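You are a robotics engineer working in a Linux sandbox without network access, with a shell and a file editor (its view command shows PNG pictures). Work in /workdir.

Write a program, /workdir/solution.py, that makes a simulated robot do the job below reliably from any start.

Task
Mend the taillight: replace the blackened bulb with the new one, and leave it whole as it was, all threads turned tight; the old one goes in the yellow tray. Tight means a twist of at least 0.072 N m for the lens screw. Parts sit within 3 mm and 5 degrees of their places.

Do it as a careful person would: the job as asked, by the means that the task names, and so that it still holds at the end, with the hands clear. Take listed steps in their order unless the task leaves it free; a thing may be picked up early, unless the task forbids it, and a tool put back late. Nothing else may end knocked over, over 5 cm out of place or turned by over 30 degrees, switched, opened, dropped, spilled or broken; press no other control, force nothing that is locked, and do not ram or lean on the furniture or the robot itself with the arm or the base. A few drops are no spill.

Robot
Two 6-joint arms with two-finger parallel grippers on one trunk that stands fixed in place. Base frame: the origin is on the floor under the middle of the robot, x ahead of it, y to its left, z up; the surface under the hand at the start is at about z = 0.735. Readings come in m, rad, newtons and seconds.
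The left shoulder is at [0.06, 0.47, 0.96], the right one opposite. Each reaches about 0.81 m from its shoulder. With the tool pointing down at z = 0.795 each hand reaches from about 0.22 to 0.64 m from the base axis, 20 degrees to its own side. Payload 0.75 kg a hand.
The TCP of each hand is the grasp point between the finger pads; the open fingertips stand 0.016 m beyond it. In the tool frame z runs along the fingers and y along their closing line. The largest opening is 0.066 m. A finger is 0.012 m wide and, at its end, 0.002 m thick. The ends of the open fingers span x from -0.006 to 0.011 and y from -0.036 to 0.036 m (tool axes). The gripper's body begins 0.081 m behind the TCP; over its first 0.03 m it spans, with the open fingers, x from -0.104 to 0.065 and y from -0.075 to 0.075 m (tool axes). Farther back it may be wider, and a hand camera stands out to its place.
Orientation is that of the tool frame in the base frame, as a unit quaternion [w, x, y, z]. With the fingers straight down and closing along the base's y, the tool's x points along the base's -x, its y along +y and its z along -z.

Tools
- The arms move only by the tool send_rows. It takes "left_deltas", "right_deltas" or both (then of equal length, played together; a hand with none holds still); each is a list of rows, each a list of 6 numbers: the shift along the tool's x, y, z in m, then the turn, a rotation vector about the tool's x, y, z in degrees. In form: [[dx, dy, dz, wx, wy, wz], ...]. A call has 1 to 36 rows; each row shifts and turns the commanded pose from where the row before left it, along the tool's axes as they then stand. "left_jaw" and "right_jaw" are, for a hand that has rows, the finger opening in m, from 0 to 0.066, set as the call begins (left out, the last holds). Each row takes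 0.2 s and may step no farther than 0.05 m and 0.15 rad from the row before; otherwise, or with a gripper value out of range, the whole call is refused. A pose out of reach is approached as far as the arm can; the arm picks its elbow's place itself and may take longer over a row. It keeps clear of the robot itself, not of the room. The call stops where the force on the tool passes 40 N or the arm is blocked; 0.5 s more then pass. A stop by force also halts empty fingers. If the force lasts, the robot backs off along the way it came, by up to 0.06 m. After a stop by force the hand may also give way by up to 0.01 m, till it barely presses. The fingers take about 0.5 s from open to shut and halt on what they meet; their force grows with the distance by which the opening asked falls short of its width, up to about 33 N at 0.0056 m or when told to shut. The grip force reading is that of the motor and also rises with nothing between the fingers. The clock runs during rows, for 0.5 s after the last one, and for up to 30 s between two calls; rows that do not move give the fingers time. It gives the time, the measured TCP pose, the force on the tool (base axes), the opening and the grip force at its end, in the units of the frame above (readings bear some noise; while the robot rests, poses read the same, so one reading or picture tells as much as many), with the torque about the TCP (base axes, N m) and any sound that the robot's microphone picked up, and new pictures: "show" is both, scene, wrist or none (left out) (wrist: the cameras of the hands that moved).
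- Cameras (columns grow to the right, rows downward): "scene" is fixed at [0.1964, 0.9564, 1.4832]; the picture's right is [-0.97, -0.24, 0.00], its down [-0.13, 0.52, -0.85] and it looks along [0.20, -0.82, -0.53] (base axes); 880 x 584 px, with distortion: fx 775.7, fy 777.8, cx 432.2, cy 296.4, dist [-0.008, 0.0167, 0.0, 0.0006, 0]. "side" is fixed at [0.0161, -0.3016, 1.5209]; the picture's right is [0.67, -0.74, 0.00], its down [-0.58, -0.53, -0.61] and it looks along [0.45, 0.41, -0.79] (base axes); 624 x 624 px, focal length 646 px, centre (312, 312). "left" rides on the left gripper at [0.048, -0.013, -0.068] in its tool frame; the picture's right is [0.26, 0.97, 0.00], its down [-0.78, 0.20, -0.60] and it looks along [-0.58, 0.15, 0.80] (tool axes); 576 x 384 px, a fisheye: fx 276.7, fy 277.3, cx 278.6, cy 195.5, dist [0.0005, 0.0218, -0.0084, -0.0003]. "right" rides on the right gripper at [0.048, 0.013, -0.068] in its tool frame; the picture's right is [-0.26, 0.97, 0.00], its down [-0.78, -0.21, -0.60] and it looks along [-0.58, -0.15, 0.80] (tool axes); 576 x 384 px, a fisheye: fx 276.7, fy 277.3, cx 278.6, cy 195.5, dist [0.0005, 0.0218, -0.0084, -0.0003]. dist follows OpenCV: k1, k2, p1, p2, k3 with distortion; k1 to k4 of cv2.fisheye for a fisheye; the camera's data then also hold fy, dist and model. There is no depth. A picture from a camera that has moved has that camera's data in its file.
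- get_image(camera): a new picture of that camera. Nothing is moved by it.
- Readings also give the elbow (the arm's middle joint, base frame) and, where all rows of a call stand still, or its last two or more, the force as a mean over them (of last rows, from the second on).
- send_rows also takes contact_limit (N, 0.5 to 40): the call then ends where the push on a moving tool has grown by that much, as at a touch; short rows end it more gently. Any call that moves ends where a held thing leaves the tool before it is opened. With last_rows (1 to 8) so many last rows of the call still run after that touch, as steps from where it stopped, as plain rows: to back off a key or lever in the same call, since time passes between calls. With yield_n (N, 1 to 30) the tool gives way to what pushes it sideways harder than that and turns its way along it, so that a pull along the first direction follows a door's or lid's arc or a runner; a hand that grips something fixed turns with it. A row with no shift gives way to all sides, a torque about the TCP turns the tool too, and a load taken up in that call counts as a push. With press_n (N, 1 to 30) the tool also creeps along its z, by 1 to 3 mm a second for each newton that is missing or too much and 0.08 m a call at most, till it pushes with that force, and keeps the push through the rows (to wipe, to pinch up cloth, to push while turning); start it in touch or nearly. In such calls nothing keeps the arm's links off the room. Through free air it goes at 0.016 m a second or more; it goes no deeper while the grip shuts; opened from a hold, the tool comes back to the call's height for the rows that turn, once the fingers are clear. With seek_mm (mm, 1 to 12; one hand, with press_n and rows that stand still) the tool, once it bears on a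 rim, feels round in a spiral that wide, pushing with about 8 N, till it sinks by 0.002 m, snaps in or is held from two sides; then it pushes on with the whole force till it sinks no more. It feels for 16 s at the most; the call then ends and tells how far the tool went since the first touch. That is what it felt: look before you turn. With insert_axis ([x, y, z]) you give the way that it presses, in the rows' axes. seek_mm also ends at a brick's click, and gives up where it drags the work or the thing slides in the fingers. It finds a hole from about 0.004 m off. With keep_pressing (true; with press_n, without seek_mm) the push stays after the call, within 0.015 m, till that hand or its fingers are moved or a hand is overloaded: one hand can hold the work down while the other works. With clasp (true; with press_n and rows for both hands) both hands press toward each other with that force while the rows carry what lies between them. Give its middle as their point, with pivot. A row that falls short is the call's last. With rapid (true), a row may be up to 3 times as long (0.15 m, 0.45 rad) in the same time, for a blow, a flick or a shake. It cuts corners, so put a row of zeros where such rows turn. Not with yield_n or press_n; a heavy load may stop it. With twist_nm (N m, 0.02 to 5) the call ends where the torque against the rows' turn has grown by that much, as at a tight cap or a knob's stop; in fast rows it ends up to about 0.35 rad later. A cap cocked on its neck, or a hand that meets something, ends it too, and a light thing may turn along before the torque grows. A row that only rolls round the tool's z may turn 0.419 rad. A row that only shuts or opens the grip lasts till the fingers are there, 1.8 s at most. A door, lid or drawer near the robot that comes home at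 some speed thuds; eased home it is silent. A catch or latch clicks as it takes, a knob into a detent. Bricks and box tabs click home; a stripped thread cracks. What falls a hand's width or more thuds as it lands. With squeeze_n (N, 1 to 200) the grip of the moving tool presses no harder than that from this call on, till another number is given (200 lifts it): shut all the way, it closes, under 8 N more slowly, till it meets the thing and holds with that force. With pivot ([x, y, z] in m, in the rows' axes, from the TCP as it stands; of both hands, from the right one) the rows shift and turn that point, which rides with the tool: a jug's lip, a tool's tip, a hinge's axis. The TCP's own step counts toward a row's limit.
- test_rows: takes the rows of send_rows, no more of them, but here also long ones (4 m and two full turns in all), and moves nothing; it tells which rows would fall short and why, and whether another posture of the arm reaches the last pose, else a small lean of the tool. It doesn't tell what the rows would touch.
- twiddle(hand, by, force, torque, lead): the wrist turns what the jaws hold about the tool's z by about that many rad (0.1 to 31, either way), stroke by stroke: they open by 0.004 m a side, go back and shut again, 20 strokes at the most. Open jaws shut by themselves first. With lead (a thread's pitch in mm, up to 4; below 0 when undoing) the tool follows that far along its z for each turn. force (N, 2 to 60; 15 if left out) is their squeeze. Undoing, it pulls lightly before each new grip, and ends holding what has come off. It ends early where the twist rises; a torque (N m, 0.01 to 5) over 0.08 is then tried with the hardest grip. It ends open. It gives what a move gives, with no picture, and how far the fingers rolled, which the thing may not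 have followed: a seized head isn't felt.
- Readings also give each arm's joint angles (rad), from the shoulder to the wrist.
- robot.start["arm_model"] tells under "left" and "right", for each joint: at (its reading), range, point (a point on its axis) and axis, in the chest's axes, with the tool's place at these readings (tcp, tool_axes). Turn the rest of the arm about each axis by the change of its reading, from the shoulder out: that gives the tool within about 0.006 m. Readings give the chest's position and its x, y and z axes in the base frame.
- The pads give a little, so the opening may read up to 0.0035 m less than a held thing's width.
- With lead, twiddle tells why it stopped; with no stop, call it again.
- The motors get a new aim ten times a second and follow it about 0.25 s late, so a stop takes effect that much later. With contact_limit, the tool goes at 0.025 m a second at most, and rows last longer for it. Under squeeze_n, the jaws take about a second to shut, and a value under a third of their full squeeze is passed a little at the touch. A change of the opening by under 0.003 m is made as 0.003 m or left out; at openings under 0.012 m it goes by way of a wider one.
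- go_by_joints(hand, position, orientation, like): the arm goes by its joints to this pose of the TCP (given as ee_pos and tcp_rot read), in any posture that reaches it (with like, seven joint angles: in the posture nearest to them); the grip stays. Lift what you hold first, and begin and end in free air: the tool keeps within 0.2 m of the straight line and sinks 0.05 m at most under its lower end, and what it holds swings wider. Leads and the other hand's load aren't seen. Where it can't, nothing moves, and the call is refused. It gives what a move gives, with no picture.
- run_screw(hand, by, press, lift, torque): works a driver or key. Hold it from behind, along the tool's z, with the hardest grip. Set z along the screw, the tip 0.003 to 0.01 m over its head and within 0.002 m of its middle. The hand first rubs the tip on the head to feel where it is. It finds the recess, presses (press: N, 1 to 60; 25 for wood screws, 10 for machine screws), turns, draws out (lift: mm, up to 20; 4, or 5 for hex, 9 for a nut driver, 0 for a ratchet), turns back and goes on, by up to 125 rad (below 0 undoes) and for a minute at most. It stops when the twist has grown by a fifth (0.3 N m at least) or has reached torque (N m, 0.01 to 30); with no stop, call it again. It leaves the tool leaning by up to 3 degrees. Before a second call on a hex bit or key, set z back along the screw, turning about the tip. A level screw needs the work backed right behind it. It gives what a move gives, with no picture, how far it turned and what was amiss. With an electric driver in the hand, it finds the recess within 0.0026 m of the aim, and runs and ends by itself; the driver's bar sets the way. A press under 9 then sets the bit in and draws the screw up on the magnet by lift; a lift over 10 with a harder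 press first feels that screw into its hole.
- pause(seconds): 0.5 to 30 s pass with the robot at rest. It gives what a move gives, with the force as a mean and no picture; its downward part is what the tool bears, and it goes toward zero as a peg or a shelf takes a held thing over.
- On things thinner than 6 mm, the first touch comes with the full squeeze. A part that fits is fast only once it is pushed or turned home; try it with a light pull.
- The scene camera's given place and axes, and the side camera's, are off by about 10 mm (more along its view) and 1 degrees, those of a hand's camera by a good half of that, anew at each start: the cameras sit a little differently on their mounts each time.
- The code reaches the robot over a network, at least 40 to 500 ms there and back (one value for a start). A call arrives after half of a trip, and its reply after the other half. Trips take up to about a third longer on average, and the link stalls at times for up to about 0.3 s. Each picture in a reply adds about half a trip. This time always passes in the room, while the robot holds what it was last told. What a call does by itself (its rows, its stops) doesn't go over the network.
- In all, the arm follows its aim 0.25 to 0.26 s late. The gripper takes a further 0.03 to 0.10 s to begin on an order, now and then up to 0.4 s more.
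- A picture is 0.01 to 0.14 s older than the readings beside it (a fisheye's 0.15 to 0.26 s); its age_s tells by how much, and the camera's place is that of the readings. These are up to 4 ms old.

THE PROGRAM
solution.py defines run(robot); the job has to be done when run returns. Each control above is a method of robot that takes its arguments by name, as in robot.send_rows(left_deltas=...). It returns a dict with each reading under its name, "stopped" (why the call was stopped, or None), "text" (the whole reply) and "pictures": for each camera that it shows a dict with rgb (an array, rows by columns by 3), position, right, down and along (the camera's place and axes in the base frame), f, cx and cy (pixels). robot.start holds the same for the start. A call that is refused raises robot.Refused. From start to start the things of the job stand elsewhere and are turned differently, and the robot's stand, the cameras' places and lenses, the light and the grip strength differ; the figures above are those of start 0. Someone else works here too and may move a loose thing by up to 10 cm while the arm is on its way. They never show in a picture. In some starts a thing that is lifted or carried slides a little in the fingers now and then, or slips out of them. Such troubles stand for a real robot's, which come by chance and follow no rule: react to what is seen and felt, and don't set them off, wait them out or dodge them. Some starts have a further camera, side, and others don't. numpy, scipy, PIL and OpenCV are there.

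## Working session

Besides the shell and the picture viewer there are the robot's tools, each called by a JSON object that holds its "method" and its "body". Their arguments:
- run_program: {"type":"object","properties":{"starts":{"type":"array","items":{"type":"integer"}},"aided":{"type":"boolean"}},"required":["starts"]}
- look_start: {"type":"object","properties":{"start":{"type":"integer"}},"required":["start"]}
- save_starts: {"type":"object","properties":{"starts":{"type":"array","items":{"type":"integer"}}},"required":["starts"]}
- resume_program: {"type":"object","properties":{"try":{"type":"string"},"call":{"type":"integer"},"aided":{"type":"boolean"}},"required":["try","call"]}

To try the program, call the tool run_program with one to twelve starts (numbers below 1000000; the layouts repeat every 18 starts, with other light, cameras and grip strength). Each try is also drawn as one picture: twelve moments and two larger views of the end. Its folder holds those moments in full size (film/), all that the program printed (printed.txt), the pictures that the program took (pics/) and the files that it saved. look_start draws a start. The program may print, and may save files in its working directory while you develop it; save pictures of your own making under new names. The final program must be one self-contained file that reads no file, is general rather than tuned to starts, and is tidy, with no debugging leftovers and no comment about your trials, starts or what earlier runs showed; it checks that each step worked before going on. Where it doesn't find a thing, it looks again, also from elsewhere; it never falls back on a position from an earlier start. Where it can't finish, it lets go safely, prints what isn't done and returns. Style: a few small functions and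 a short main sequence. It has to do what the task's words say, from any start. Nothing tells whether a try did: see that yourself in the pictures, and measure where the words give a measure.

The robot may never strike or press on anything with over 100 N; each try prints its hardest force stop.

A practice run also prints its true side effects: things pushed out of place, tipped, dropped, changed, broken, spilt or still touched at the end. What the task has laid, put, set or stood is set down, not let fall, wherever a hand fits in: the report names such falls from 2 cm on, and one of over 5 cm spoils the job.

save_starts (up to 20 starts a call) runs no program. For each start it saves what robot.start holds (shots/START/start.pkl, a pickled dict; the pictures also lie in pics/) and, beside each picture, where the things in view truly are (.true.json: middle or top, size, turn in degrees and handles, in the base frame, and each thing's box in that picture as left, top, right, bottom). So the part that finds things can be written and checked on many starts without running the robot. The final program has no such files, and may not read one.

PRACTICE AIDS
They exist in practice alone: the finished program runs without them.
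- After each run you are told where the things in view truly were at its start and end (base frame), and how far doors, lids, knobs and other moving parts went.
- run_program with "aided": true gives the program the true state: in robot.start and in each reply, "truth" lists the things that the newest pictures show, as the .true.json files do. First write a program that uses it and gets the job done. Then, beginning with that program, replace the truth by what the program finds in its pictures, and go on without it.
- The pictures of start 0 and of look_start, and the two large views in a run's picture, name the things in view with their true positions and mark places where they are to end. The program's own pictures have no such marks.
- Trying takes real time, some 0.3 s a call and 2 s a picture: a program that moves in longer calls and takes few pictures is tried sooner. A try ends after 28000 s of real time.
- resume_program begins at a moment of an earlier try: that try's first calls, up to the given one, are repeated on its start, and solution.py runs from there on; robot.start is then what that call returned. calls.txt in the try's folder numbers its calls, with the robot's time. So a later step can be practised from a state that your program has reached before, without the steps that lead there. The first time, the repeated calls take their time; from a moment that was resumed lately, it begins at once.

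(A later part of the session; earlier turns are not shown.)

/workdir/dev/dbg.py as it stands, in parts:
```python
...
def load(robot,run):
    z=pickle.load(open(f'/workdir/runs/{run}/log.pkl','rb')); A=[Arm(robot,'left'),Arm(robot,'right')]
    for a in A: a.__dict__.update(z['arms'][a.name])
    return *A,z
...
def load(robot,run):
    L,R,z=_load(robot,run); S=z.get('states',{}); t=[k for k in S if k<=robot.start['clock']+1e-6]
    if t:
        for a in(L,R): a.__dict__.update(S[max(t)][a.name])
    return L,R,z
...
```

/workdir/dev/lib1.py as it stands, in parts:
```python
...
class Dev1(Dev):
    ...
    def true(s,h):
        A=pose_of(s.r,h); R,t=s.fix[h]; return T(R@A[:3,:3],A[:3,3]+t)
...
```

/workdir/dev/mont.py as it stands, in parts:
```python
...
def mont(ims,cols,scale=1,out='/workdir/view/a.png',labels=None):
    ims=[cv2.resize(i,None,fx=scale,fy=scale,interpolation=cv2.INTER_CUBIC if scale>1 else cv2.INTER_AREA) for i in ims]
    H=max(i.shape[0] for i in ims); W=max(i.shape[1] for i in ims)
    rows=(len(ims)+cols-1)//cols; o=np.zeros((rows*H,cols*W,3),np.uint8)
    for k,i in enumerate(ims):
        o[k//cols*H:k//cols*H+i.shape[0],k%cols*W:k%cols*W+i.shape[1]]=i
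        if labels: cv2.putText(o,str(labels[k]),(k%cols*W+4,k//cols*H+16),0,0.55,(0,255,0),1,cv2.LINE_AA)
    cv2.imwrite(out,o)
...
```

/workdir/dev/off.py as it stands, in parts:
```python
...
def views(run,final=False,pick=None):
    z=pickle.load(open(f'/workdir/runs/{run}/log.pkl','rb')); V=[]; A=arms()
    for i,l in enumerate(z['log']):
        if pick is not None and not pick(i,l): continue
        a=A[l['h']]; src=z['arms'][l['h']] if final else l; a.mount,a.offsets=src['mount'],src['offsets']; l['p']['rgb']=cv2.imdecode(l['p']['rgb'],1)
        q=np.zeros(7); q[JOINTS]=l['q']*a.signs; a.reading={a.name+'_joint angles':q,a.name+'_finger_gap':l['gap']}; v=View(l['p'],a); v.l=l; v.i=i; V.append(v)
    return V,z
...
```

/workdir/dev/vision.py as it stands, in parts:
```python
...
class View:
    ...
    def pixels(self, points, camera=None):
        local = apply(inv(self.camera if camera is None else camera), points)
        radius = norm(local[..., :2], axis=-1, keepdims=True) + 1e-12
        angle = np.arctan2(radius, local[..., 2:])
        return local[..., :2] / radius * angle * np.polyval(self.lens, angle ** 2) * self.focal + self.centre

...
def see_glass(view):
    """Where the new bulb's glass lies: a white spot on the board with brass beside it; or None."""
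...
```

```bash
cd /workdir/dev; cat steps.py; cat dbg.py; cat t8.py; cat t7.py
```

```text
# ---------------------------------------------------------------- looking round

SAFE = 0.88                                                      # height of the TCP for travelling
BENCH = [[0.42, -0.05], [0.32, 0.15], [0.38, -0.22], [0.33, 0.33]]     # places to look at for what is lost


def lift_clear(arm, height=SAFE):
    if arm.pose()[2, 3] < height - 0.01:
        arm.rise(height - arm.pose()[2, 3] + 0.005)


def park(arm):
    lift_clear(arm)
    arm.travel(down([0.22, 0.38 * arm.side, 1.0], -0.5 * arm.side))


def look_at(arm, point, distance, swing=0.0, tilt=0.1, roll=0.0):
    """A view of a point from the arm's own side, tilted as far as its reach needs; None if there is no such pose."""
    heading = bearing(point - arm.shoulder) - arm.side * swing
    for more in np.arange(0, 0.7, 0.1):
        target = down(point, heading, tilt + more) @ frame(turn=roll * Z) @ frame([0.3 * distance - 0.023, 0, -distance])
        if arm.margin(target) > 0.05:
            lift_clear(arm, min(SAFE, target[2, 3]))
            arm.travel(target)
            return arm.look()


def vantages(arm, points, distance=0.22):
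    """Views of these places on the bench, then the same from other sides."""
    for swing, roll in ((0, 0), (0.5, 0.6), (-0.3, -1.2)):
        for point in points:
            view = look_at(arm, np.r_[point[:2], BOARD], distance, swing, roll=roll)
            if view is not None:
                yield view


def find_lens(arm, guess, height=TOP):
    """The pose of the lens that stands at this height, in its place or off it."""
    arm.grip(0.066)
    for view in vantages(arm, [guess, *BENCH]):
        rays = see_screws(view, height)
        if rays is not None:
            lens = lens_between(view, rays)
            if abs(lens[2, 3] - height) < 0.05:
                return lens
    raise Trouble("the lens is not to be seen")


def solve_offsets(arm, lens, sights):
    """The joint offsets and the lens's pose that explain the sights of its screws, and each sight's error."""
    def placed(values):
        return frame([*values[6:8], TOP], values[8] * Z)

    def errors(values):
        heads = apply(placed(values), np.outer(SCREWS, X) + HEAD * Z)
        return np.array([np.cross(apply(inv(arm.chain(joints + values[:6]) @ arm.mount), heads), rays)
                         for joints, rays in sights])

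    values, spread = np.r_[np.zeros(6), lens[:2, 3], bearing(lens[:, 0])], np.array([0.002, 0.01, 0.01, 0.05, 0.05, 0.05])
    for loss in ("soft_l1", "cauchy"):
        values = least_squares(lambda v: np.r_[errors(v).ravel() / 0.0006, v[:6] / spread], values, loss=loss, x_scale=0.01).x
    return values[:6], placed(values), norm(errors(values), axis=-1).max(1)


def calibrate(arm, guess):
    """Find how the camera sits and what the joint readings lack, from views of the closed taillight. Gives its pose."""
    for _ in range(3):
        lens, views, sights = find_lens(arm, guess), [], []
        middle = np.r_[lens[:2, 3], TOP]
        for distance, swing, tilt, roll in ((0.14, 0, 0.1, 0), (0.09, 0, 0.1, 1.5), (0.1, 0, 0.1, 2.7), (0.09, 0, 0.1, -1.5),
                                            (0.13, -0.6, 0.5, 0), (0.12, 0.6, 0.5, 0), (0.12, 0.5, 0.85, 2), (0.13, 0, 0.65, 0)):
            view = look_at(arm, middle, distance, swing, tilt, roll)
            rays = see_screws(view) if view else None
            if rays is not None:
                seen = lens_between(view, rays)
                order = 1 if seen[:, 0] @ lens[:, 0] > 0 else -1
                middle = np.r_[seen[:2, 3], TOP]
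                sights.append((view.joints, rays[::order] @ view.camera[:3, :3]))
                views.append(view)
                if len(views) < 6:
                    arm.grip(0.025)
                    views.append(arm.look())
                    arm.grip(0.066)
        if len(sights) >= 5:
            arm.mount, share = fit_mount(MOUNTS[arm.name], views)
            arm.offsets, lens, errors = solve_offsets(arm, lens, sights)
            log("calibrate", arm.name, share, (arm.mount - MOUNTS[arm.name])[:3, 3] * 1e3, np.degrees(arm.offsets), errors * 1e3, lens[:2, 3], np.degrees(bearing(lens[:, 0])))
            if share > 0.5 and np.sum(errors < 0.002) >= max(5, len(sights) - 1):
                arm.calibrated = True
                return lens
    raise Trouble(f"the {arm.name} arm's pictures do not agree")


def align(arms, lenses):
    """Turn each arm's frame about its waist until both see the taillight in the same place. Gives that pose."""
    def turned(angles):
        return [frame(arm.shoulder, angle * Z) @ frame(-arm.shoulder) @ lens for arm, angle, lens in zip(arms, angles, lenses)]

    angles = least_squares(lambda a: np.r_[np.subtract(*turned(a))[:2, 3] / 0.002, a / 0.03], [0, 0], loss="cauchy").x
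    for arm, angle in zip(arms, angles):
        arm.offsets[0] += angle
    log("align", np.degrees(angles))
    return turned(angles)[1]


def close_views(arm, point, distance=0.08, rolls=(-1.5, 0.3, 2.1)):
    """Views of a point from close by, with the camera on several sides of it."""
    arm.grip(0.066)
    views = [look_at(arm, point, distance, roll=roll) for roll in rolls]
    if None in views:
        raise Trouble(f"the {arm.name} arm cannot look at {point.round(3)}")
    return views


def level(pose, height):
    return frame([*pose[:2, 3], height], bearing(pose[:, 0]) * Z)


def measure_lens(arm, guess, height=TOP):
    """The exact pose of the lens, turned as near as may be to the guess."""
    for attempt in range(4):
        lens = level(find_lens(arm, guess[:, 3], height) if attempt else guess, height)
        views = close_views(arm, lens[:3, 3], rolls=(-0.9, 0.9))
        lens, share = fit(views, LENS, search(views[0], LENS, lens, 0.012, 0.07), rise=0.006)
        log("lens", arm.name, share, lens[:3, 3], np.degrees(bearing(lens[:, 0])), np.degrees(lens[:2, 2]))
        if share > 0.6:
            return lens if lens[:, 0] @ guess[:, 0] > 0 else lens @ frame(turn=np.pi * Z)
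    raise Trouble("the lens cannot be made out")


def measure_body(arm, guess):
    """The exact pose of the open taillight."""
    for attempt in range(4):
        body = level(guess, TOP)
        views = close_views(arm, body[:3, 3] - 0.02 * Z, rolls=(-0.9, 0.9))
        fits = [fit(views, BODY, search(views[0], BODY, body @ frame(turn=half * Z), 0.012, 0.07)) for half in (0, np.pi)]
        body, share = max(fits, key=lambda found: found[1])
        log("body", arm.name, share, body[:3, 3], np.degrees(bearing(body[:, 0])), np.degrees(body[:2, 2]))
        if share > 0.55:
            return across(level(body, TOP))
    raise Trouble("the taillight's body cannot be made out")


def room_for(bare, half_x, half_y):
    """Map of the room round a rectangle that lies across the bench; below zero where it does not fit."""
    room = (distance_transform_edt(bare) - distance_transform_edt(~bare)) * PITCH
    return minimum_filter(room, (int(2 * half_y / PITCH), int(2 * half_x / PITCH)), mode="constant", cval=-1)


# ---------------------------------------------------------------- the lens

HEIGHT = 0.043     # of the lens
WIDTH = 0.0555     # gap of the fingers on the lens


def lens_grasp(arm, *lenses):
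    """The least tilted hold across the lens, in its frame, that the arm reaches at all these poses; or None."""
    for tilt, heading in grid(np.arange(0, 0.9, 0.1), [0, np.pi])[np.argsort(np.tile(np.arange(9), 2), kind="stable")]:
        grasp = down(-0.004 * Z, heading, tilt)
        if arm.margin(*[frame(rise * Z) @ lens @ grasp for lens in lenses for rise in (0, 0.06)]) > 0.1:
            return grasp


def hover(arm, target, height=0.05):
    lift_clear(arm, min(SAFE, target[2, 3] + height))
    arm.travel(frame(height * Z) @ target)


def take_lens(arm, lens, grasp):
    """Grip the lens and lift it. Gives how it lies in the tool frame."""
    arm.grip(0.066)
    hover(arm, lens @ grasp)
    arm.reach(frame(0.025 * Z) @ lens @ grasp)
    arm.reach(lens @ grasp)
    arm.grip(0, 15, 3)
    held = inv(arm.pose()) @ lens
    held[1, 3] = 0
    arm.rise(0.045)
    return held


def holds(arm, width):
    return abs(arm.grip(0, arm.squeeze) - width) < 0.004


def set_down(arm, target, force=4, opening=0.066):
    arm.reach(frame(0.006 * Z) @ target, 0.001, 0.002, 5)
    arm.move(target)
    arm.press(force)
    log("set", (arm.pose() - target)[:3, 3] * 1e3)
    arm.grip(opening, rows=2)
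    arm.rise(0.05)


def carry(arms, lens, goal):
    """Carry the closed taillight by its lens to a goal. Gives where it then stands."""
    for _ in range(4):
        able = [arm for arm in arms if lens_grasp(arm, lens, goal) is not None]
        if not able:
            raise Trouble("the taillight is out of reach")
        arm = min(able, key=lambda arm: lens_grasp(arm, lens, goal)[2, 2])
        make_way(arms, arm)
        lens = measure_lens(arm, lens)
        if norm((lens - goal)[:2, 3]) < 0.008 and lens[:, 0] @ goal[:, 0] > np.cos(0.06):
            return lens
        grasp = lens_grasp(arm, lens, goal)
        if grasp is not None:
            target = goal @ inv(take_lens(arm, lens, grasp))
            arm.move(frame(0.04 * Z) @ target)
            set_down(arm, target)
            lens = goal
    raise Trouble("the taillight could not be carried")


def make_way(arms, worker):
    for arm in arms:
        if arm is not worker and arm.pose()[2, 3] < 0.98:
            park(arm)


def survey(arm, points):
    arm.grip(0.066)
    return bare_ground(list(islice(vantages(arm, points), len(points) + 2)))


def under(pose, half_x, half_y):
    """Map of a rectangle about a pose."""
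    return (np.abs(apply(inv(pose), MAP)[..., :2]) < [half_x, half_y]).all(-1)


def places(room, height, near):
    """Poses across the bench, the roomiest first and of those the nearest to a pose."""
    points, room = MAP[::6, ::6].reshape(-1, 3), room[::6, ::6].ravel()
    worth = np.minimum(room, 0.015) - 0.02 * norm(points[:, :2] - near[:2, 3], axis=1)
    return [frame(points[k] + height * Z, -np.pi / 2 * Z) for k in np.argsort(-worth) if room[k] > -0.005]


def work_place(left, right, home):
    """A bare place on the board where both hands can work on the taillight."""
    board, table = survey(left, [[0.33, 0.08], [0.3, 0.28], [0.44, 0.14], [0.3, -0.05]])
    board |= under(home, 0.085, 0.055)
    room = np.minimum(room_for(board, 0.07, 0.045), room_for(binary_closing(board | table, iterations=6), 0.14, 0.02))
    for spot in places(room, TOP, home):
        if min(left.margin(spot @ down(0 * Z), spot @ PULL), right.margin(spot @ HOLD, spot @ PIN)) > 0.1:
            return spot
    raise Trouble("there is no room to work in")


def take_off_lens(left, lens):
    """Stand the lens, with its loose screws in it, on a bare place. Gives its pose there."""
    _, table = survey(left, [[0.3, 0.33], [0.3, 0.2]])
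    room = room_for(table & ~under(lens, 0.17, 0.08), 0.07, 0.04)
    rests = (rest for rest in places(room, TABLE + HEIGHT, lens) if lens_grasp(left, rest, lens) is not None)
    rest = next(rests, None)
    if rest is None:
        raise Trouble("there is no room for the lens")
    lens = level(measure_lens(left, across(lens)), TOP)
    target = rest @ inv(take_lens(left, lens, lens_grasp(left, rest, lens)))
    left.move(frame((TOP - rest[2, 3] + 0.045) * Z) @ target)
    set_down(left, target)
    return rest


# ---------------------------------------------------------------- the screws

HOLD = down([0.047, 0, -0.01], np.pi, 0.87)     # the right hand on the lens, while the left works at its other end
WOUND = -2.85                                   # the left wrist's angle at one end of a stroke


def across(lens):
    """The lens's pose with its x axis to the robot's right."""
    return lens if lens[1, 0] < 0 else lens @ frame(turn=np.pi * Z)


def hold_lens(right, lens):
    """Grip the lens by its right end and press it down. Gives its pose."""
    for _ in range(3):
        lens = level(measure_lens(right, lens), TOP)
        hover(right, lens @ HOLD)
        right.reach(frame(0.025 * Z) @ lens @ HOLD)
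        right.reach(lens @ HOLD)
        if abs(right.grip(0, 20, 3) - WIDTH) < 0.004:
            right.press(6)
            return lens
        let_go(right)
    raise Trouble("the lens cannot be held")


def let_go(arm, opening=0.066):
    arm.go(arm.angles() + arm.sag, 0.03)
    arm.grip(opening, rows=2)
    arm.rise(0.06)


def find_head(arm, lens):
    """Hover over the left screw and find its head from three sides. Gives it and the wrist angles of a stroke."""
    point = apply(lens, [SCREWS[0], 0, HEAD + 0.002])
    swing = WOUND, arm.joints(lens @ down([SCREWS[0], 0, TIP]))[5] - 0.8
    arm.grip(0.04)
    hover(arm, upright(arm, point + 0.035 * Z, swing[1]), 0.015)
    arm.reach(upright(arm, point + 0.035 * Z, swing[1]))
    views = []
    for wrist in np.linspace(swing[1], swing[0], 3):
        arm.roll_to(wrist)
        views.append(arm.look())
    rays, contrasts = zip(*[disc(view, redness(view.rgb), point, 0.0043, 0.008) for view in views])
    head, miss = crossing(views, rays)
    log("head", (head - point) * 1e3, miss * 1e3, np.array(contrasts), swing)
    return head if miss < 0.001 and min(contrasts) > 0.1 else None, swing


def upright(arm, point, wrist):
    """The tool pointing down at a point, with the wrist at this angle."""
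    target = down(point, bearing(point - arm.shoulder))
    return target @ frame(turn=(wrist - arm.joints(target)[5]) * Z)


def strokes(arm, head, start, end, press):
    """Turn a screw with the fingertips, stroke by stroke. Yields the gap on its head and how far the wrist lagged."""
    target = upright(arm, np.r_[head[:2], TOP + TIP], start) @ frame(-0.0015 * X)
    arm.roll_to(start, jaw=0.018)
    arm.reach(frame(0.004 * Z) @ target, 0.001, 0.002, 6)
    rest, roll = arm.joints(target) + arm.sag, np.linspace(0, end - start, int(abs(end - start) / 0.41) + 2)[:, None] * np.eye(6)[5]
    lifted, pressed, eased = (arm.loaded(force, rest) for force in (-3.5, press, 2))
    arm.send([rest] + [pressed] * 3)
    while True:
        seen = apply(inv(arm.pose()), head) * 1e3
        arm.send([pressed] * 4 + [*(eased + roll)], 0, squeeze_n=200)
        result = arm.read("finger_gap"), abs(arm.aim[5] - arm.angles()[5])
        log("stroke", seen.round(1), *result, yaws(arm, head) if WATCH else "")
        arm.send([lifted + roll[-1]] * 3 + [*(lifted + roll[::-1])] + [pressed] * 2, 0.018)
        yield result


def undo_screw(left, right, lens):
    """Turn the left screw out of its post; it stays in the lens. Gives the lens's pose."""
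    make_way([left], right)
    lens, seated = hold_lens(right, across(lens)), None
    for _ in range(6):
        head, swing = find_head(left, lens)
        if head is None:
            break
        seated = seated or head[2]
        if head[2] > seated + 0.0042:
            lift_clear(left)
            let_go(right)
            return lens
        turns = (seated + 0.006 - head[2]) / 0.0007
        for _, (gap, _) in zip(range(int(turns * 2 * np.pi / np.ptp(swing))), strokes(left, head, *swing[::-1], 8)):
            if gap < 0.005:
                break
        left.rise(0.04)
    raise Trouble("a lens screw does not come loose")


# ---------------------------------------------------------------- the bulbs

LEAN = 0.96                                     # tilt of a hand at the socket
SEAT = np.array([0, 0, -0.014])                 # the middle of a seated bulb's glass
PINCH = np.array([0.002, 0, 0.006])             # the middle of a held bulb's glass, in the tool frame
PULL = down(SEAT, 0, LEAN) @ frame(-PINCH)      # the left hand on the old bulb
PIN = down([0.008, 0, -0.0382], np.pi, LEAN) @ frame([-0.0086, 0, -TIP])     # the right fingertips on the body beside it


def approach(arm, target, opening):
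    """Come to a pose from behind and above."""
    arm.grip(opening)
    hover(arm, target @ frame(-0.03 * Z), 0.04)
    arm.reach(frame(0.015 * Z) @ target @ frame(-0.01 * Z))
    return arm.reach(target)


def pull_bulb(left, right, body):
    """Pull the old bulb out with the left hand while the right one pins the body down."""
    seen = measure_body(left, body)
    park(left)
    body = measure_body(right, body)
    print(approach(right, body @ PIN, 0.05)); st(right)
    right.press(10); st(right)
    print(approach(left, seen @ PULL, 0.034)); st(left)
    left.grip(0, 200, 3); st(left)
    right.press(16); st(right)
    rest, height = left.aim, left.pose()[2, 3]
    for force in range(6, 46, 4):
        left.go(left.loaded(-force, rest), 0.04); st(left); print('   R', np.array(left.reading['right_ft_force']), left.reading['right_ee_pos'], things(left, 'black', 'body'))
        if left.pose()[2, 3] > height + 0.015:
            break
    return body


import pickle, zlib
np.set_printoptions(precision=4,suppress=True,linewidth=200)
LOG=[]; _look=Arm.look; ARMS=[]; TAG=['']
def look(self):
    v=_look(self); p=dict(self.reading['pictures'][self.name]); p['rgb']=cv2.imencode('.png',p['rgb'])[1]
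    LOG.append(dict(h=self.name,p=p,q=v.joints,tool=v.tool,mount=self.mount,offsets=self.offsets,truth=self.reading.get('truth'),t=self.reading['clock'],gap=v.gap,tag=__import__('sys')._getframe(2).f_code.co_name)); return v
Arm.look=look
def log(*a): print(*[np.round(x,4) if isinstance(x,(float,np.floating)) else x for x in a])
def save(arms,**kw):
    pickle.dump(dict(log=LOG,arms={a.name:dict(aim=a.aim,sag=a.sag,mount=a.mount,offsets=a.offsets,calibrated=a.calibrated) for a in arms},**kw),open('log.pkl','wb'))
def load(robot,run):
    z=pickle.load(open(f'/workdir/runs/{run}/log.pkl','rb')); A=[Arm(robot,'left'),Arm(robot,'right')]
    for a in A: a.__dict__.update(z['arms'][a.name])
    return *A,z
def things(a,*names):
    d={}
    for c in('scene',a.name):
        for t in a.robot.get_image(camera=c).get('truth') or []:
            if 'centre' in t and any(n in t['name'] for n in names): d[t['name'],tuple(t['centre'])]=(t['name'][:9],t['centre'],t.get('yaw'),t.get('tilt'))
    return list(d.values())
def st(a,tag=''):
    print(tag,a.name[0],'t',a.reading['clock'],a.pose()[:3,3],'w %.2f'%a.angles()[5],'F',a.read('ft_force'),'Mz',a.read('moment')[2],'gap',a.read('finger_gap'),a.read('grip_force'),a.reading['stopped'] or '',[l for l in a.reading['text'].split('\n') if not l.startswith(('left','right','chest','clock'))] or '')
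STATES={}; _init=Arm.__init__
def init(self,*a): _init(self,*a); ARMS.append(self)
Arm.__init__=init
def _rec(f):
    def g(self,*a,**k):
        r=f(self,*a,**k); STATES[self.reading['clock']]={x.name:{k:v for k,v in x.__dict__.items() if k not in('robot','reading')} for x in ARMS[-2:]}; return r
    return g
Arm.send=_rec(Arm.send); Arm.travel=_rec(Arm.travel)
_save=save; _load=load
def save(arms,**kw): _save(arms,states=STATES,**kw)
def load(robot,run):
    L,R,z=_load(robot,run); S=z.get('states',{}); t=[k for k in S if k<=robot.start['clock']+1e-6]
    if t:
        for a in(L,R): a.__dict__.update(S[max(t)][a.name])
    return L,R,z
def yaws(a,near):
    tr=a.robot.get_image(camera=a.name)['truth']; s=[t for t in tr if t['name']=='lens screw' and norm(np.array(t['centre'][:2])-near[:2])<0.03]; l=[t for t in tr if 'red tail' in t['name']]
    return (l[0]['yaw'] if l else None, s[0]['yaw'] if s else None, s[0]['centre'][2] if s else None)
WATCH=False
def run(robot):
    L,R,z=load(robot,'045_start1'); A=L,R; lens=z['lens']; K={}
    try:
        K['lens']=lens=undo_screw(L,R,lens); park(R)
        K['rest']=rest=take_off_lens(L,lens); print(rest[:3,3],things(L,'red tail','screw','body'),L.reading['clock'])
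        K['body']=body=pull_bulb(L,R,lens)
    except Trouble as e: print('TROUBLE',e)
    finally: save([L,R],**K)
def run(robot):
    L,R=A=Arm(robot,'left'),Arm(robot,'right'); K={}
    try:
        park(R); a=calibrate(L,[0.4,0.0]); park(L); home=align(A,[a,calibrate(R,a[:2,3])]); park(R); K['home']=home; print(home[:2,3],things(L,'red tail'))
        spot,K['board'],K['table']=choose_places(L,R,home)
        lens=carry(A,home,spot); print(things(L,'red tail')); make_way(A,L); lens=measure_lens(L,lens)
        for x in SCREWS: lens=undo_screw(L,lens,x); print(things(L,'lens screw','red tail'))
        K['lens']=lens
    except Trouble as e: print('TROUBLE',e)
    finally: save([L,R],**K)
```

```bash
cd /workdir/runs/046_start1; ls; cat printed.txt | head -60; tail -50 calls.txt | cut -c1-220
```

```text
calls.txt
film
film.png
log.pkl
pics
printed.txt
solution.py
lens right 0.3772 [0.3378 0.0367 0.7977] -92.9314 [-0.9346  1.4194]
lens right 0.7578 [0.3122 0.0394 0.7934] -91.7169 [-1.2014 -0.8964]
head [-0.6172 -1.6145  1.6993] 0.3894 [0.7501 0.7078 0.2977] (-2.85, np.float64(-0.09646525943953721))
stroke [-1.4  0.5  9.5] 0.008 0.0085 
stroke [-0.4 -0.1  9.6] 0.0 0.0 
Traceback (most recent call last):
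  File "solution.py", line 955, in run
    K['lens']=lens=undo_screw(L,R,lens); park(R)
                   ~~~~~~~~~~^^^^^^^^^^
  File "solution.py", line 869, in undo_screw
    for _, (gap, _) in zip(range(int(turns * 2 * np.pi / np.ptp(swing))), strokes(left, head, *swing[::-1], 8)):
                       ~~~^^^^^^^^^^^^^^^^^^^^^^^^^^^^^^^^^^^^^^^^^^^^^^^^^^^^^^^^^^^^^^^^^^^^^^^^^^^^^^^^^^^^^
  File "solution.py", line 851, in strokes
    arm.send([lifted + roll[-1]] * 3 + [*(lifted + roll[::-1])] + [pressed] * 2, 0.018)
    ~~~~~~~~^^^^^^^^^^^^^^^^^^^^^^^^^^^^^^^^^^^^^^^^^^^^^^^^^^^^^^^^^^^^^^^^^^^^^^^^^^^
  File "solution.py", line 938, in g
    r=f(self,*a,**k); STATES[self.reading['clock']]={x.name:{k:v for k,v in x.__dict__.items() if k not in('robot','reading')} for x in ARMS[-2:]}; return r
  File "solution.py", line 124, in send
    self.reading = self.robot.send_rows(**{f"{self.name}_deltas": rows}, **options)
                   ~~~~~~~~~~~~~~~~~~~~^^^^^^^^^^^^^^^^^^^^^^^^^^^^^^^^^^^^^^^^^^^^
Refused: row 1 steps farther than a row can; nothing moved
253 465.3 s send_rows
254 467.7 s go_by_joints
255 468.9 s send_rows
256 469.4 s get_image
257 469.8 s get_image
258 472.1 s go_by_joints
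259 473.1 s send_rows
260 475.5 s go_by_joints
261 476.6 s send_rows
262 479.1 s go_by_joints
263 480.2 s send_rows
264 481.5 s send_rows
265 483.1 s go_by_joints
266 484.2 s send_rows
267 485.4 s send_rows
268 486.9 s go_by_joints
269 488.1 s send_rows
270 490.5 s go_by_joints
271 491.6 s send_rows
272 495.1 s go_by_joints
273 496.4 s send_rows
274 498.1 s send_rows
275 499.7 s send_rows
276 501.0 s send_rows
277 502.5 s send_rows
278 504.5 s send_rows
279 506.0 s send_rows
280 507.1 s send_rows
281 509.3 s go_by_joints
282 511.1 s send_rows
283 512.6 s send_rows
284 514.1 s send_rows
285 515.7 s send_rows
286 516.6 s send_rows
287 517.8 s send_rows
288 519.5 s send_rows
289 520.7 s send_rows
290 522.3 s send_rows
291 523.5 s send_rows
292 526.1 s send_rows
293 527.9 s send_rows
294 529.5 s send_rows
295 531.1 s send_rows
296 532.7 s send_rows
297 534.2 s send_rows
298 535.7 s send_rows
299 537.4 s send_rows
300 540.8 s send_rows
301 544.1 s send_rows
302 547.5 s send_rows
```

View /workdir/runs/046_start1/film.png

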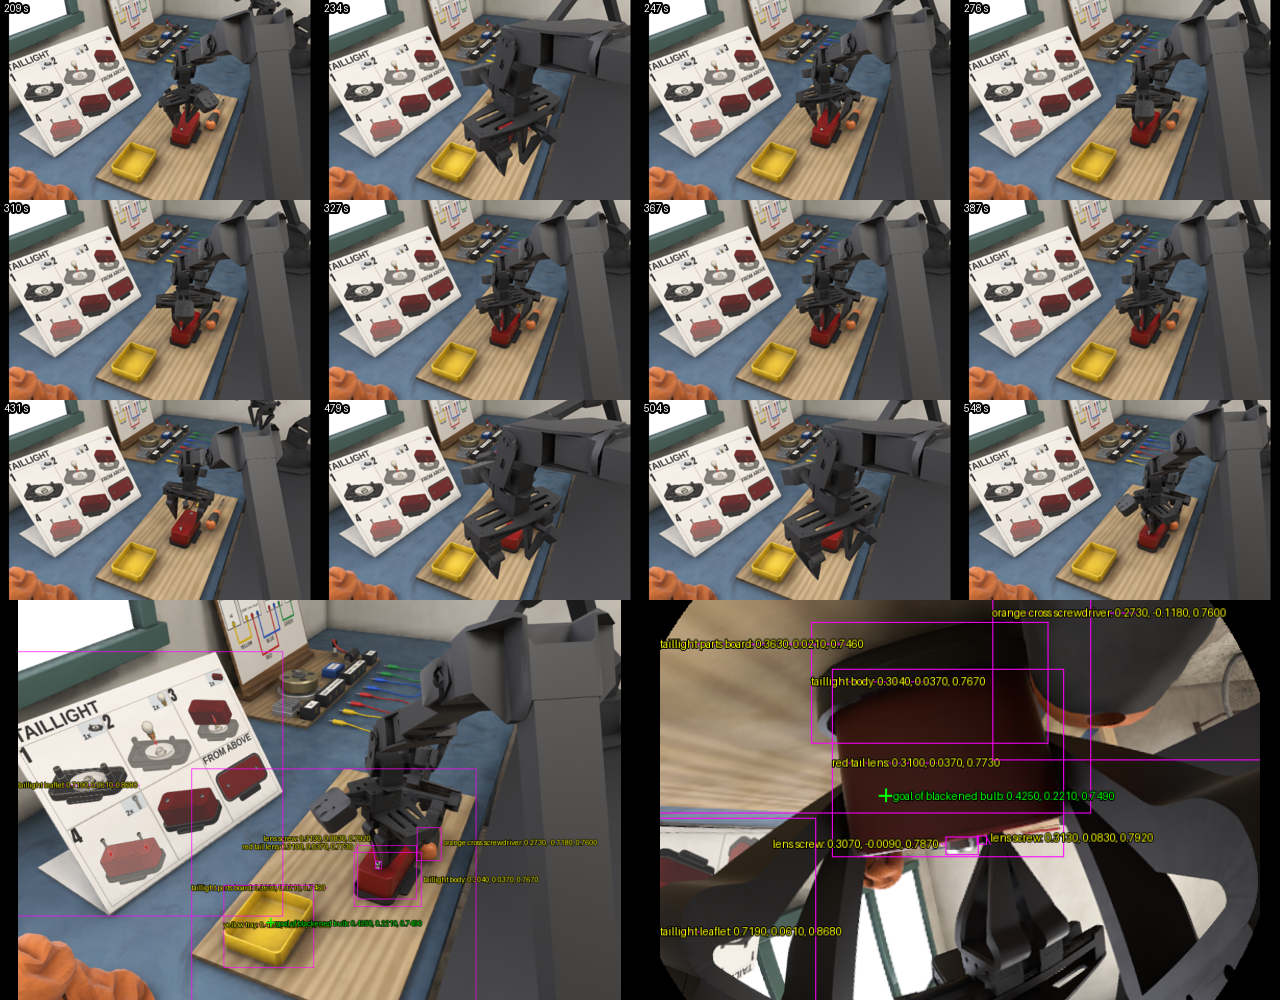

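```bash
cd /workdir/runs; tail -25 045_start1/printed.txt; tail -32 045_start1/calls.txt | tr '\n' ';'; ls 045_start1/pics | tail -12; ls 046_start1/pics | head -30; cat ../dev/mont.py; cat ../dev/off.py; tail -22 045_start1/solution.py
```

```text
stroke [ 0.5  0.3 14.2] 0.008 0.0081 
stroke [ 1.8 -0.6 14.2] 0.008 0.0111 
stroke [ 0.9 -0.8 13.7] 0.008 0.0081 
stroke [ 1.4 -0.7 14.7] 0.008 0.0091 
stroke [ 1.3  0.3 14. ] 0.008 0.0091 
stroke [ 0.1  0.1 14.2] 0.008 0.0081 
stroke [ 1.9 -0.6 14. ] 0.008 0.0111 
stroke [ 1.6 -0.6 13.5] 0.008 0.0061 
stroke [ 1.9 -1.  14.2] 0.008 0.0081 
stroke [ 0.6 -1.8 13.7] 0.008 0.0091 
stroke [ 1.  -1.8 13.5] 0.008 0.0111 
stroke [ 0.4 -0.9 13.5] 0.008 0.0131 
stroke [ 1.7 -1.4 14.1] 0.008 0.0111 
stroke [ 0.6  0.3 13.7] 0.008 0.0091 
stroke [ 0.6 -1.8 13.7] 0.008 0.0081 
stroke [ 2.1 -0.4 13.9] 0.008 0.0151 
stroke [ 1.3 -1.5 14.2] 0.008 0.0091 
stroke [ 0.8 -2.6 14.2] 0.008 0.0081 
stroke [-0.  -2.3 13.6] 0.008 0.0081 
head [ 1.3197 -0.6104  2.2202] 0.2832 [0.6192 0.7077 0.316 ] (-2.85, np.float64(-0.09267021023392308))
[('red tail ', [0.34, 0.03, 0.773], -92.0, 0), ('lens scre', [0.342, 0.076, 0.792], -18.0, 0), ('lens scre', [0.338, -0.016, 0.787], -92.0, 0), ('orange cr', [0.272, -0.118, 0.76], -90.0, 0)]
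lens left 0.8535 [0.3437 0.0305 0.7942] -90.8312 [ 0.2007 -0.0112]
set [-0.6062  0.426   1.6081]
lens left 0.7935 [0.3434 0.0315 0.7938] 90.7103 [ 0.7363 -0.5579]
[('red tail ', [0.339, 0.03, 0.773], 89.0, 0), ('lens scre', [0.338, -0.015, 0.792], 153.0, 0), ('lens scre', [0.34, 0.076, 0.787], 89.0, 0), ('orange cr', [0.272, -0.118, 0.76], -90.0, 0)]
226 416.8 s send_rows;227 419.1 s go_by_joints;228 420.3 s send_rows;229 422.7 s go_by_joints;230 423.8 s send_rows;231 426.2 s go_by_joints;232 427.3 s send_rows;233 428.6 s send_rows;234 429.7 s go_by_joints;235 431.5 s send_rows;236 433.2 s send_rows;237 435.2 s send_rows;238 436.7 s send_rows;239 444.0 s send_rows;240 445.4 s send_rows;241 446.9 s send_rows;242 448.5 s send_rows;243 450.0 s send_rows;244 451.6 s send_rows;245 453.1 s send_rows;246 454.2 s send_rows;247 455.5 s send_rows;248 456.7 s send_rows;249 458.3 s send_rows;250 459.2 s send_rows;251 461.0 s send_rows;252 463.1 s go_by_joints;253 464.3 s send_rows;254 466.7 s go_by_joints;255 467.9 s send_rows;256 468.4 s get_image;257 468.8 s get_image;274_left.json
274_left.png
276_left.json
276_left.png
299_left.json
299_left.png
301_left.json
301_left.png
302_scene.json
302_scene.png
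303_left.json
303_left.png
304_left.json
304_left.png
308_right.json
308_right.png
311_right.json
311_right.png
314_right.json
314_right.png
317_right.json
317_right.png
319_right.json
319_right.png
336_left.json
336_left.png
338_left.json
338_left.png
340_left.json
340_left.png
import sys,cv2,numpy as np
def mont(ims,cols,scale=1,out='/workdir/view/a.png',labels=None):
    ims=[cv2.resize(i,None,fx=scale,fy=scale,interpolation=cv2.INTER_CUBIC if scale>1 else cv2.INTER_AREA) for i in ims]
    H=max(i.shape[0] for i in ims); W=max(i.shape[1] for i in ims)
    rows=(len(ims)+cols-1)//cols; o=np.zeros((rows*H,cols*W,3),np.uint8)
    for k,i in enumerate(ims):
        o[k//cols*H:k//cols*H+i.shape[0],k%cols*W:k%cols*W+i.shape[1]]=i
        if labels: cv2.putText(o,str(labels[k]),(k%cols*W+4,k//cols*H+16),0,0.55,(0,255,0),1,cv2.LINE_AA)
    cv2.imwrite(out,o)
if __name__=='__main__':
    mont([cv2.imread(f) for f in sys.argv[3:]],int(sys.argv[1]),float(sys.argv[2]),labels=[f.split('/')[-1][:-4] for f in sys.argv[3:]])
import sys,pickle,types; sys.path.insert(0,'/workdir/dev')
for f in('core','vision','steps'): exec(open(f'/workdir/dev/{f}.py').read())
from mont import mont
np.set_printoptions(precision=4,suppress=True,linewidth=200)
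def log(*a): print(*a)
def arms(s=0):
    rob=types.SimpleNamespace(start=pickle.load(open(f'/workdir/shots/{s}/start.pkl','rb'))); return {h:Arm(rob,h) for h in('left','right')}
def views(run,final=False,pick=None):
    z=pickle.load(open(f'/workdir/runs/{run}/log.pkl','rb')); V=[]; A=arms()
    for i,l in enumerate(z['log']):
        if pick is not None and not pick(i,l): continue
        a=A[l['h']]; src=z['arms'][l['h']] if final else l; a.mount,a.offsets=src['mount'],src['offsets']; l['p']['rgb']=cv2.imdecode(l['p']['rgb'],1)
        q=np.zeros(7); q[JOINTS]=l['q']*a.signs; a.reading={a.name+'_joint angles':q,a.name+'_finger_gap':l['gap']}; v=View(l['p'],a); v.l=l; v.i=i; V.append(v)
    return V,z
def draw(v,*Ps,scale=2,crop=None,mask=False,gamma=0.7):
    im=(255*(v.l['p']['rgb'][:,:,::-1]/255.)**gamma).astype(np.uint8)
    if mask: im[...,1][v.clear==0]//=2
    im=cv2.resize(im,None,fx=scale,fy=scale,interpolation=cv2.INTER_CUBIC); cols=[(0,255,0),(255,0,255),(255,255,0),(0,255,255),(255,128,0)]
    for k,P in enumerate(Ps):
        for u in v.pixels(np.reshape(P,(-1,3))):
            if np.all(np.abs(u)<5000): cv2.circle(im,tuple(int(round(a)) for a in ((u+0.5)*scale-0.5)*16),18,cols[k%5],-1,cv2.LINE_AA,4)
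    if crop is not None:
        c=(v.pixels(crop[0])*scale).astype(int); w,h=crop[1]; c=np.clip(c,0,np.array(im.shape[1::-1])-1); im=np.pad(im,((h,h),(w,w),(0,0)))[c[1]+h//2:c[1]+h//2+h,c[0]+w//2:c[0]+w//2+w]
    return im
def top(m): return np.ascontiguousarray(np.swapaxes(m,0,1)[::-1,::-1])
        r=f(self,*a,**k); STATES[self.reading['clock']]={x.name:{k:v for k,v in x.__dict__.items() if k not in('robot','reading')} for x in ARMS[-2:]}; return r
    return g
Arm.send=_rec(Arm.send); Arm.travel=_rec(Arm.travel)
_save=save; _load=load
def save(arms,**kw): _save(arms,states=STATES,**kw)
def load(robot,run):
    L,R,z=_load(robot,run); S=z.get('states',{}); t=[k for k in S if k<=robot.start['clock']+1e-6]
    if t:
        for a in(L,R): a.__dict__.update(S[max(t)][a.name])
    return L,R,z
def yaws(a,near):
    tr=a.robot.get_image(camera=a.name)['truth']; s=[t for t in tr if t['name']=='lens screw' and norm(np.array(t['centre'][:2])-near[:2])<0.03]; l=[t for t in tr if 'red tail' in t['name']]
    return (l[0]['yaw'] if l else None, s[0]['yaw'] if s else None, s[0]['centre'][2] if s else None)
WATCH=False
def run(robot):
    L,R,z=load(robot,'036_start1'); A=L,R; lens=frame([0.3436,0.0308,0.795],np.radians(-88.46)*Z); K={}
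    L.travel(frame(0.03*Z)@L.pose()); R.travel(frame(0.01*Z)@R.pose())
    try:
        K['lens']=lens=undo_screw(L,R,lens); print(things(L,'red tail','screw'))
        K['lens']=lens=carry(A,lens,lens@frame(turn=np.pi*Z)); print(things(L,'red tail','screw'))
    except Trouble as e: print('TROUBLE',e)
    finally: save([L,R],**K)
```

```bash
cd /workdir/runs; python3 ../dev/mont.py 3 0.7 045_start1/pics/301_left.png 046_start1/pics/304_left.png 046_start1/pics/308_right.png 046_start1/pics/311_right.png 046_start1/pics/314_right.png 046_start1/pics/319_right.png 046_start1/pics/336_left.png 046_start1/film/*431* 2>&1; ls 046_start1/film; ls 045_start1/pics | head -60 | tr '\n' ' '; sed -n 225,262p 046_start1/calls.txt | tr '\n' ';'
```

```text
00_209s.png
01_234s.png
02_247s.png
03_276s.png
04_310s.png
05_327s.png
06_367s.png
07_387s.png
08_431s.png
09_479s.png
10_504s.png
11_548s.png
167_left.json 167_left.png 174_right.json 174_right.png 177_right.json 177_right.png 195_left.json 195_left.png 197_left.json 197_left.png 199_left.json 199_left.png 258_left.json 258_left.png 260_left.json 260_left.png 262_left.json 262_left.png 268_scene.json 268_scene.png 269_left.json 269_left.png 274_left.json 274_left.png 276_left.json 276_left.png 299_left.json 299_left.png 301_left.json 301_left.png 302_scene.json 302_scene.png 303_left.json 303_left.png 225 415.1 s get_image;226 416.8 s send_rows;227 419.1 s go_by_joints;228 420.3 s send_rows;229 422.7 s go_by_joints;230 423.8 s send_rows;231 426.2 s go_by_joints;232 427.3 s send_rows;233 428.6 s send_rows;234 429.7 s go_by_joints;235 431.5 s send_rows;236 433.2 s send_rows;237 435.2 s send_rows;238 437.3 s send_rows;239 444.6 s send_rows;240 446.0 s send_rows;241 447.5 s send_rows;242 449.1 s send_rows;243 450.6 s send_rows;244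 452.2 s send_rows;245 453.7 s send_rows;246 454.8 s send_rows;247 456.1 s send_rows;248 457.7 s send_rows;249 459.2 s send_rows;250 460.2 s send_rows;251 462.0 s send_rows;252 464.1 s go_by_joints;253 465.3 s send_rows;254 467.7 s go_by_joints;255 468.9 s send_rows;256 469.4 s get_image;257 469.8 s get_image;258 472.1 s go_by_joints;259 473.1 s send_rows;260 475.5 s go_by_joints;261 476.6 s send_rows;262 479.1 s go_by_joints;
```

View /workdir/view/a.png

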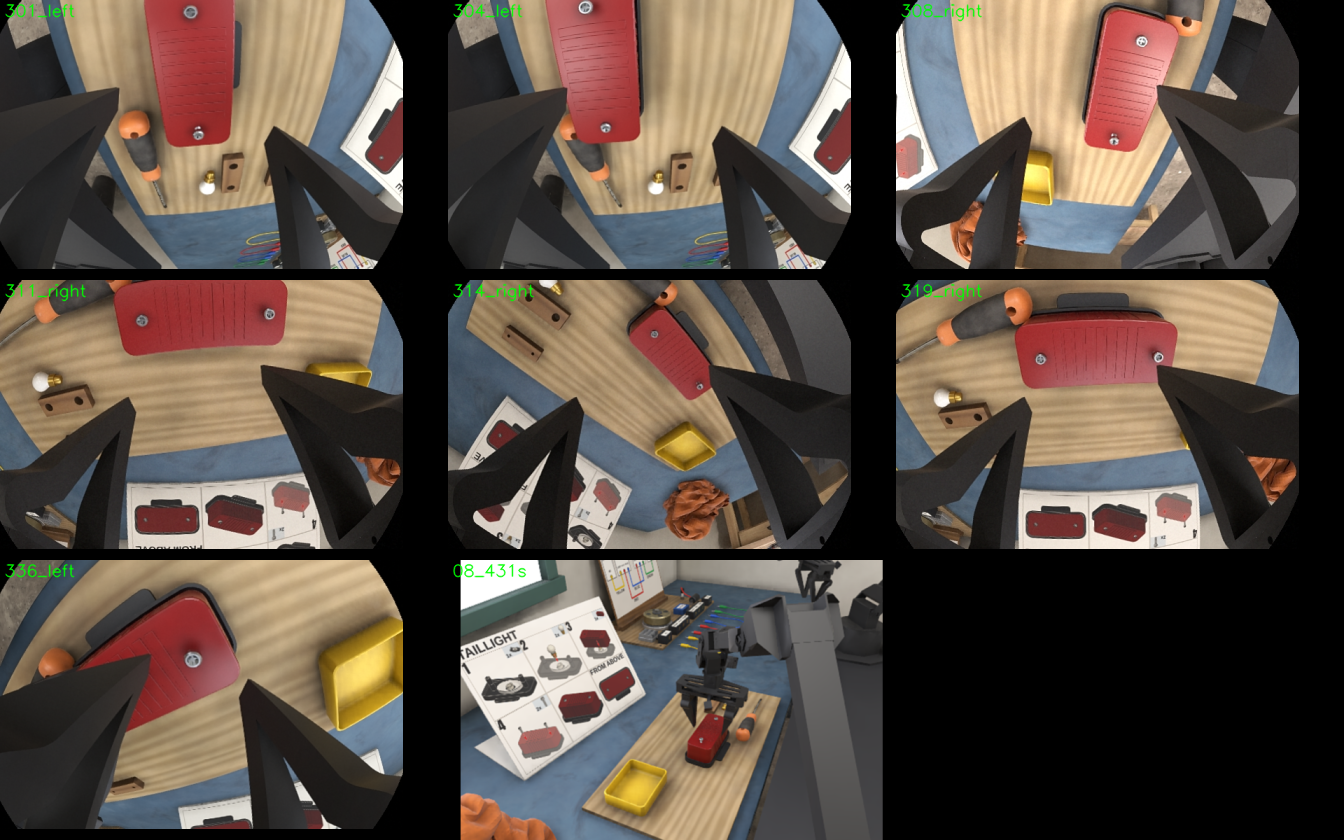

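```bash
cd /workdir; ls shots; python3 - <<'E'
import json,glob
t=json.load(open(glob.glob('/workdir/shots/5/pics/*scene.true.json')[0]))
for x in (t if isinstance(t,list) else t.get('things',t)): print(x)
E
cat dev/plan.py | head -40; ls runs | tr '\n' ' '
```

```text
0
1
10
11
12
13
14
15
16
17
2
3
4
5
6
7
8
9
{'name': 'taillight body', 'centre': [0.315, -0.043, 0.767], 'size': [0.14, 0.079, 0.044], 'yaw': -74.0, 'tilt': 0, 'foot_top_z': [0.745, 0.789], 'box': [306, 378, 403, 444]}
{'name': 'red tail lens', 'centre': [0.322, -0.041, 0.773], 'size': [0.13, 0.056, 0.043], 'yaw': -74.0, 'tilt': 0, 'foot_top_z': [0.752, 0.795], 'box': [308, 344, 398, 434]}
{'name': 'new bulb', 'centre': [0.467, -0.231, 0.759], 'size': [0.023, 0.023, 0.039], 'yaw': -157.0, 'tilt': 105, 'foot_top_z': [0.742, 0.775], 'box': [514, 457, 545, 489]}
{'name': 'lens screw', 'centre': [0.309, 0.003, 0.787], 'size': [0.009, 0.009, 0.024], 'yaw': -74.0, 'tilt': 0, 'foot_top_z': [0.775, 0.799], 'box': [329, 351, 336, 358]}
{'name': 'lens screw', 'centre': [0.334, -0.085, 0.787], 'size': [0.009, 0.009, 0.024], 'yaw': -74.0, 'tilt': 0, 'foot_top_z': [0.775, 0.799], 'box': [368, 388, 376, 394]}
{'name': 'yellow tray', 'top': [0.43, 0.099, 0.749], 'size': [0.104, 0.084], 'yaw': -84.0}
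{'name': 'yellow tray', 'centre': [0.43, 0.099, 0.76], 'size': [0.11, 0.09, 0.03], 'yaw': -84.0, 'tilt': 0, 'foot_top_z': [0.745, 0.775], 'box': [360, 292, 446, 358]}
{'name': 'orange cross screwdriver', 'centre': [0.313, -0.253, 0.76], 'size': [0.204, 0.034, 0.031], 'yaw': -84.0, 'tilt': 0, 'foot_top_z': [0.745, 0.776], 'handles': [[0.307, -0.197, 0.76]], 'box': [351, 449, 439, 593]}
{'name': 'taillight parts board', 'centre': [0.389, -0.105, 0.746], 'size': [0.56, 0.28, 0.022], 'yaw': -84.0, 'tilt': 0, 'foot_top_z': [0.735, 0.757], 'box': [248, 296, 675, 593]}
{'name': 'taillight leaflet', 'centre': [0.723, -0.157, 0.868], 'size': [0.42, 0.193, 0.265], 'yaw': -82.0, 'tilt': 0, 'foot_top_z': [0.735, 1.0], 'box': [530, 143, 882, 542]}
{'name': 'orange work shirt', 'centre': [0.589, 0.395, 0.781], 'corners': [[0.684, 0.352, 0.743], [0.663, 0.451, 0.745], [0.495, 0.512, 0.744], [0.49, 0.291, 0.748]], 'top_z': 0.891, 'own_corners': [[0.549, 0.435, 0.737], [0.483, 0.36, 0.737], [0.605, 0.335, 0.736], [0.513, 0.501, 0.736]], 'lies_open': 0.12, 'neck': [0.59, 0.397, 0.737], 'box': [367, 171, 496, 273]}
import json,glob,cv2,numpy as np
from mont import mont
def things(s):
    T={}
    for f in sorted(glob.glob(f'/workdir/shots/{s}/pics/*.true.json')):
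        for t in json.load(open(f))['things']:
            if 'centre' in t: T[t['name']+(str(t['centre']) if 'plug' in t['name'] or 'lead' in t['name'] else '')]=t
    return T
if __name__=='__main__':
  I=[]
  for s in range(18):
    im=np.full((250,400,3),255,np.uint8); px=lambda p:np.int32(np.c_[(0.45-np.array(p)[...,1].ravel())*450,(0.66-np.array(p)[...,0].ravel())*450])
    for n,t in things(s).items():
        if 'size' not in t or 'yaw' not in t: continue
        a=np.radians(t['yaw']); R=np.array([[np.cos(a),-np.sin(a)],[np.sin(a),np.cos(a)]]); h=np.array(t['size'][:2])/2
        if 'new bulb' in n: h=np.array([.014,.014])
        c={'red':(0,0,255),'yel':(0,200,200),'new':(255,0,0),'ora':(0,128,255)}.get(n[:3],(90,90,90))
        cv2.polylines(im,[px(t['centre'][:2]+(h*[[1,1],[1,-1],[-1,-1],[-1,1]])@R.T)],True,c,1)
    cv2.circle(im,tuple(px([0.06,0.47])[0].tolist()),int(0.54*450),(0,160,0)); cv2.circle(im,tuple(px([0.06,-0.47])[0].tolist()),int(0.54*450),(200,0,200)); cv2.circle(im,tuple(px([0.06,-0.47])[0].tolist()),int(0.68*450),(255,180,255))
    I.append(im)
  mont(I,4,1,labels=list(range(18)))
002_start0 003_start0 004_start4 005_start11 005_start12 005_start16 005_start5 005_start6 006_start4 007_start11 007_start4 008_start6 009_start6 010_start6 011_start6 012_start6 013_start6 014_start6 015_start6 016_start6 017_start6 018_start6 019_start0 019_start1 019_start2 019_start3 019_start4 019_start5 019_start6 019_start7 020_start6 021_start6 022_start6 023_start6 024_start6 025_start6 026_start6 027_start6 028_start6 029_start6 030_start6 031_start6 032_start6 033_start12 033_start16 033_start5 034_start0 035_start1 035_start11 035_start13 035_start14 035_start15 035_start16 035_start17 035_start2 035_start3 035_start5 035_start7 035_start9 036_start1 037_start1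 038_start1 039_start1 040_start1 041_start1 042_start1 043_start1 044_start1 045_start1 046_start1 
```

```bash
cd /workdir/dev; cat > k1.py <<'E'
from off import *
import glob
I=[];lab=[]
for run in sorted(glob.glob('../runs/035_start*')+glob.glob('../runs/034*'),key=lambda s:int(s.split('start')[1])):
    r=run.split('/')[-1]
    try: V,z=views(r,final=True,pick=lambda i,l:l['h']=='right')
    except Exception as e: print(r,e); continue
    best=None
    for v in V:
        g=see_glass(v)
        if g is not None:
            d=norm(v.camera[:3,3]-g); s=(v.camera[2,3]-g[2])/d
            if best is None or s-d*2>best[0]: best=(s-d*2,v,g)
    if best is None: print(r,'none'); continue
    _,v,g=best
    P=np.stack(np.meshgrid(np.linspace(.07,-.07,280),np.linspace(.07,-.07,280),indexing='ij'),-1); P=np.dstack([P,np.zeros((280,280))])+g
    im=cv2.remap(v.l['p']['rgb'][:,:,::-1].copy(),v.pixels(P).astype(np.float32),None,cv2.INTER_CUBIC)
    cv2.circle(im,(140,140),36,(0,255,0),1)
    I.append(im); lab.append(f"{r[9:]} {g[0]:.2f},{g[1]:.2f}")
mont(I,4,1,labels=lab)
E
python3 k1.py
```

```text
035_start1 none
```

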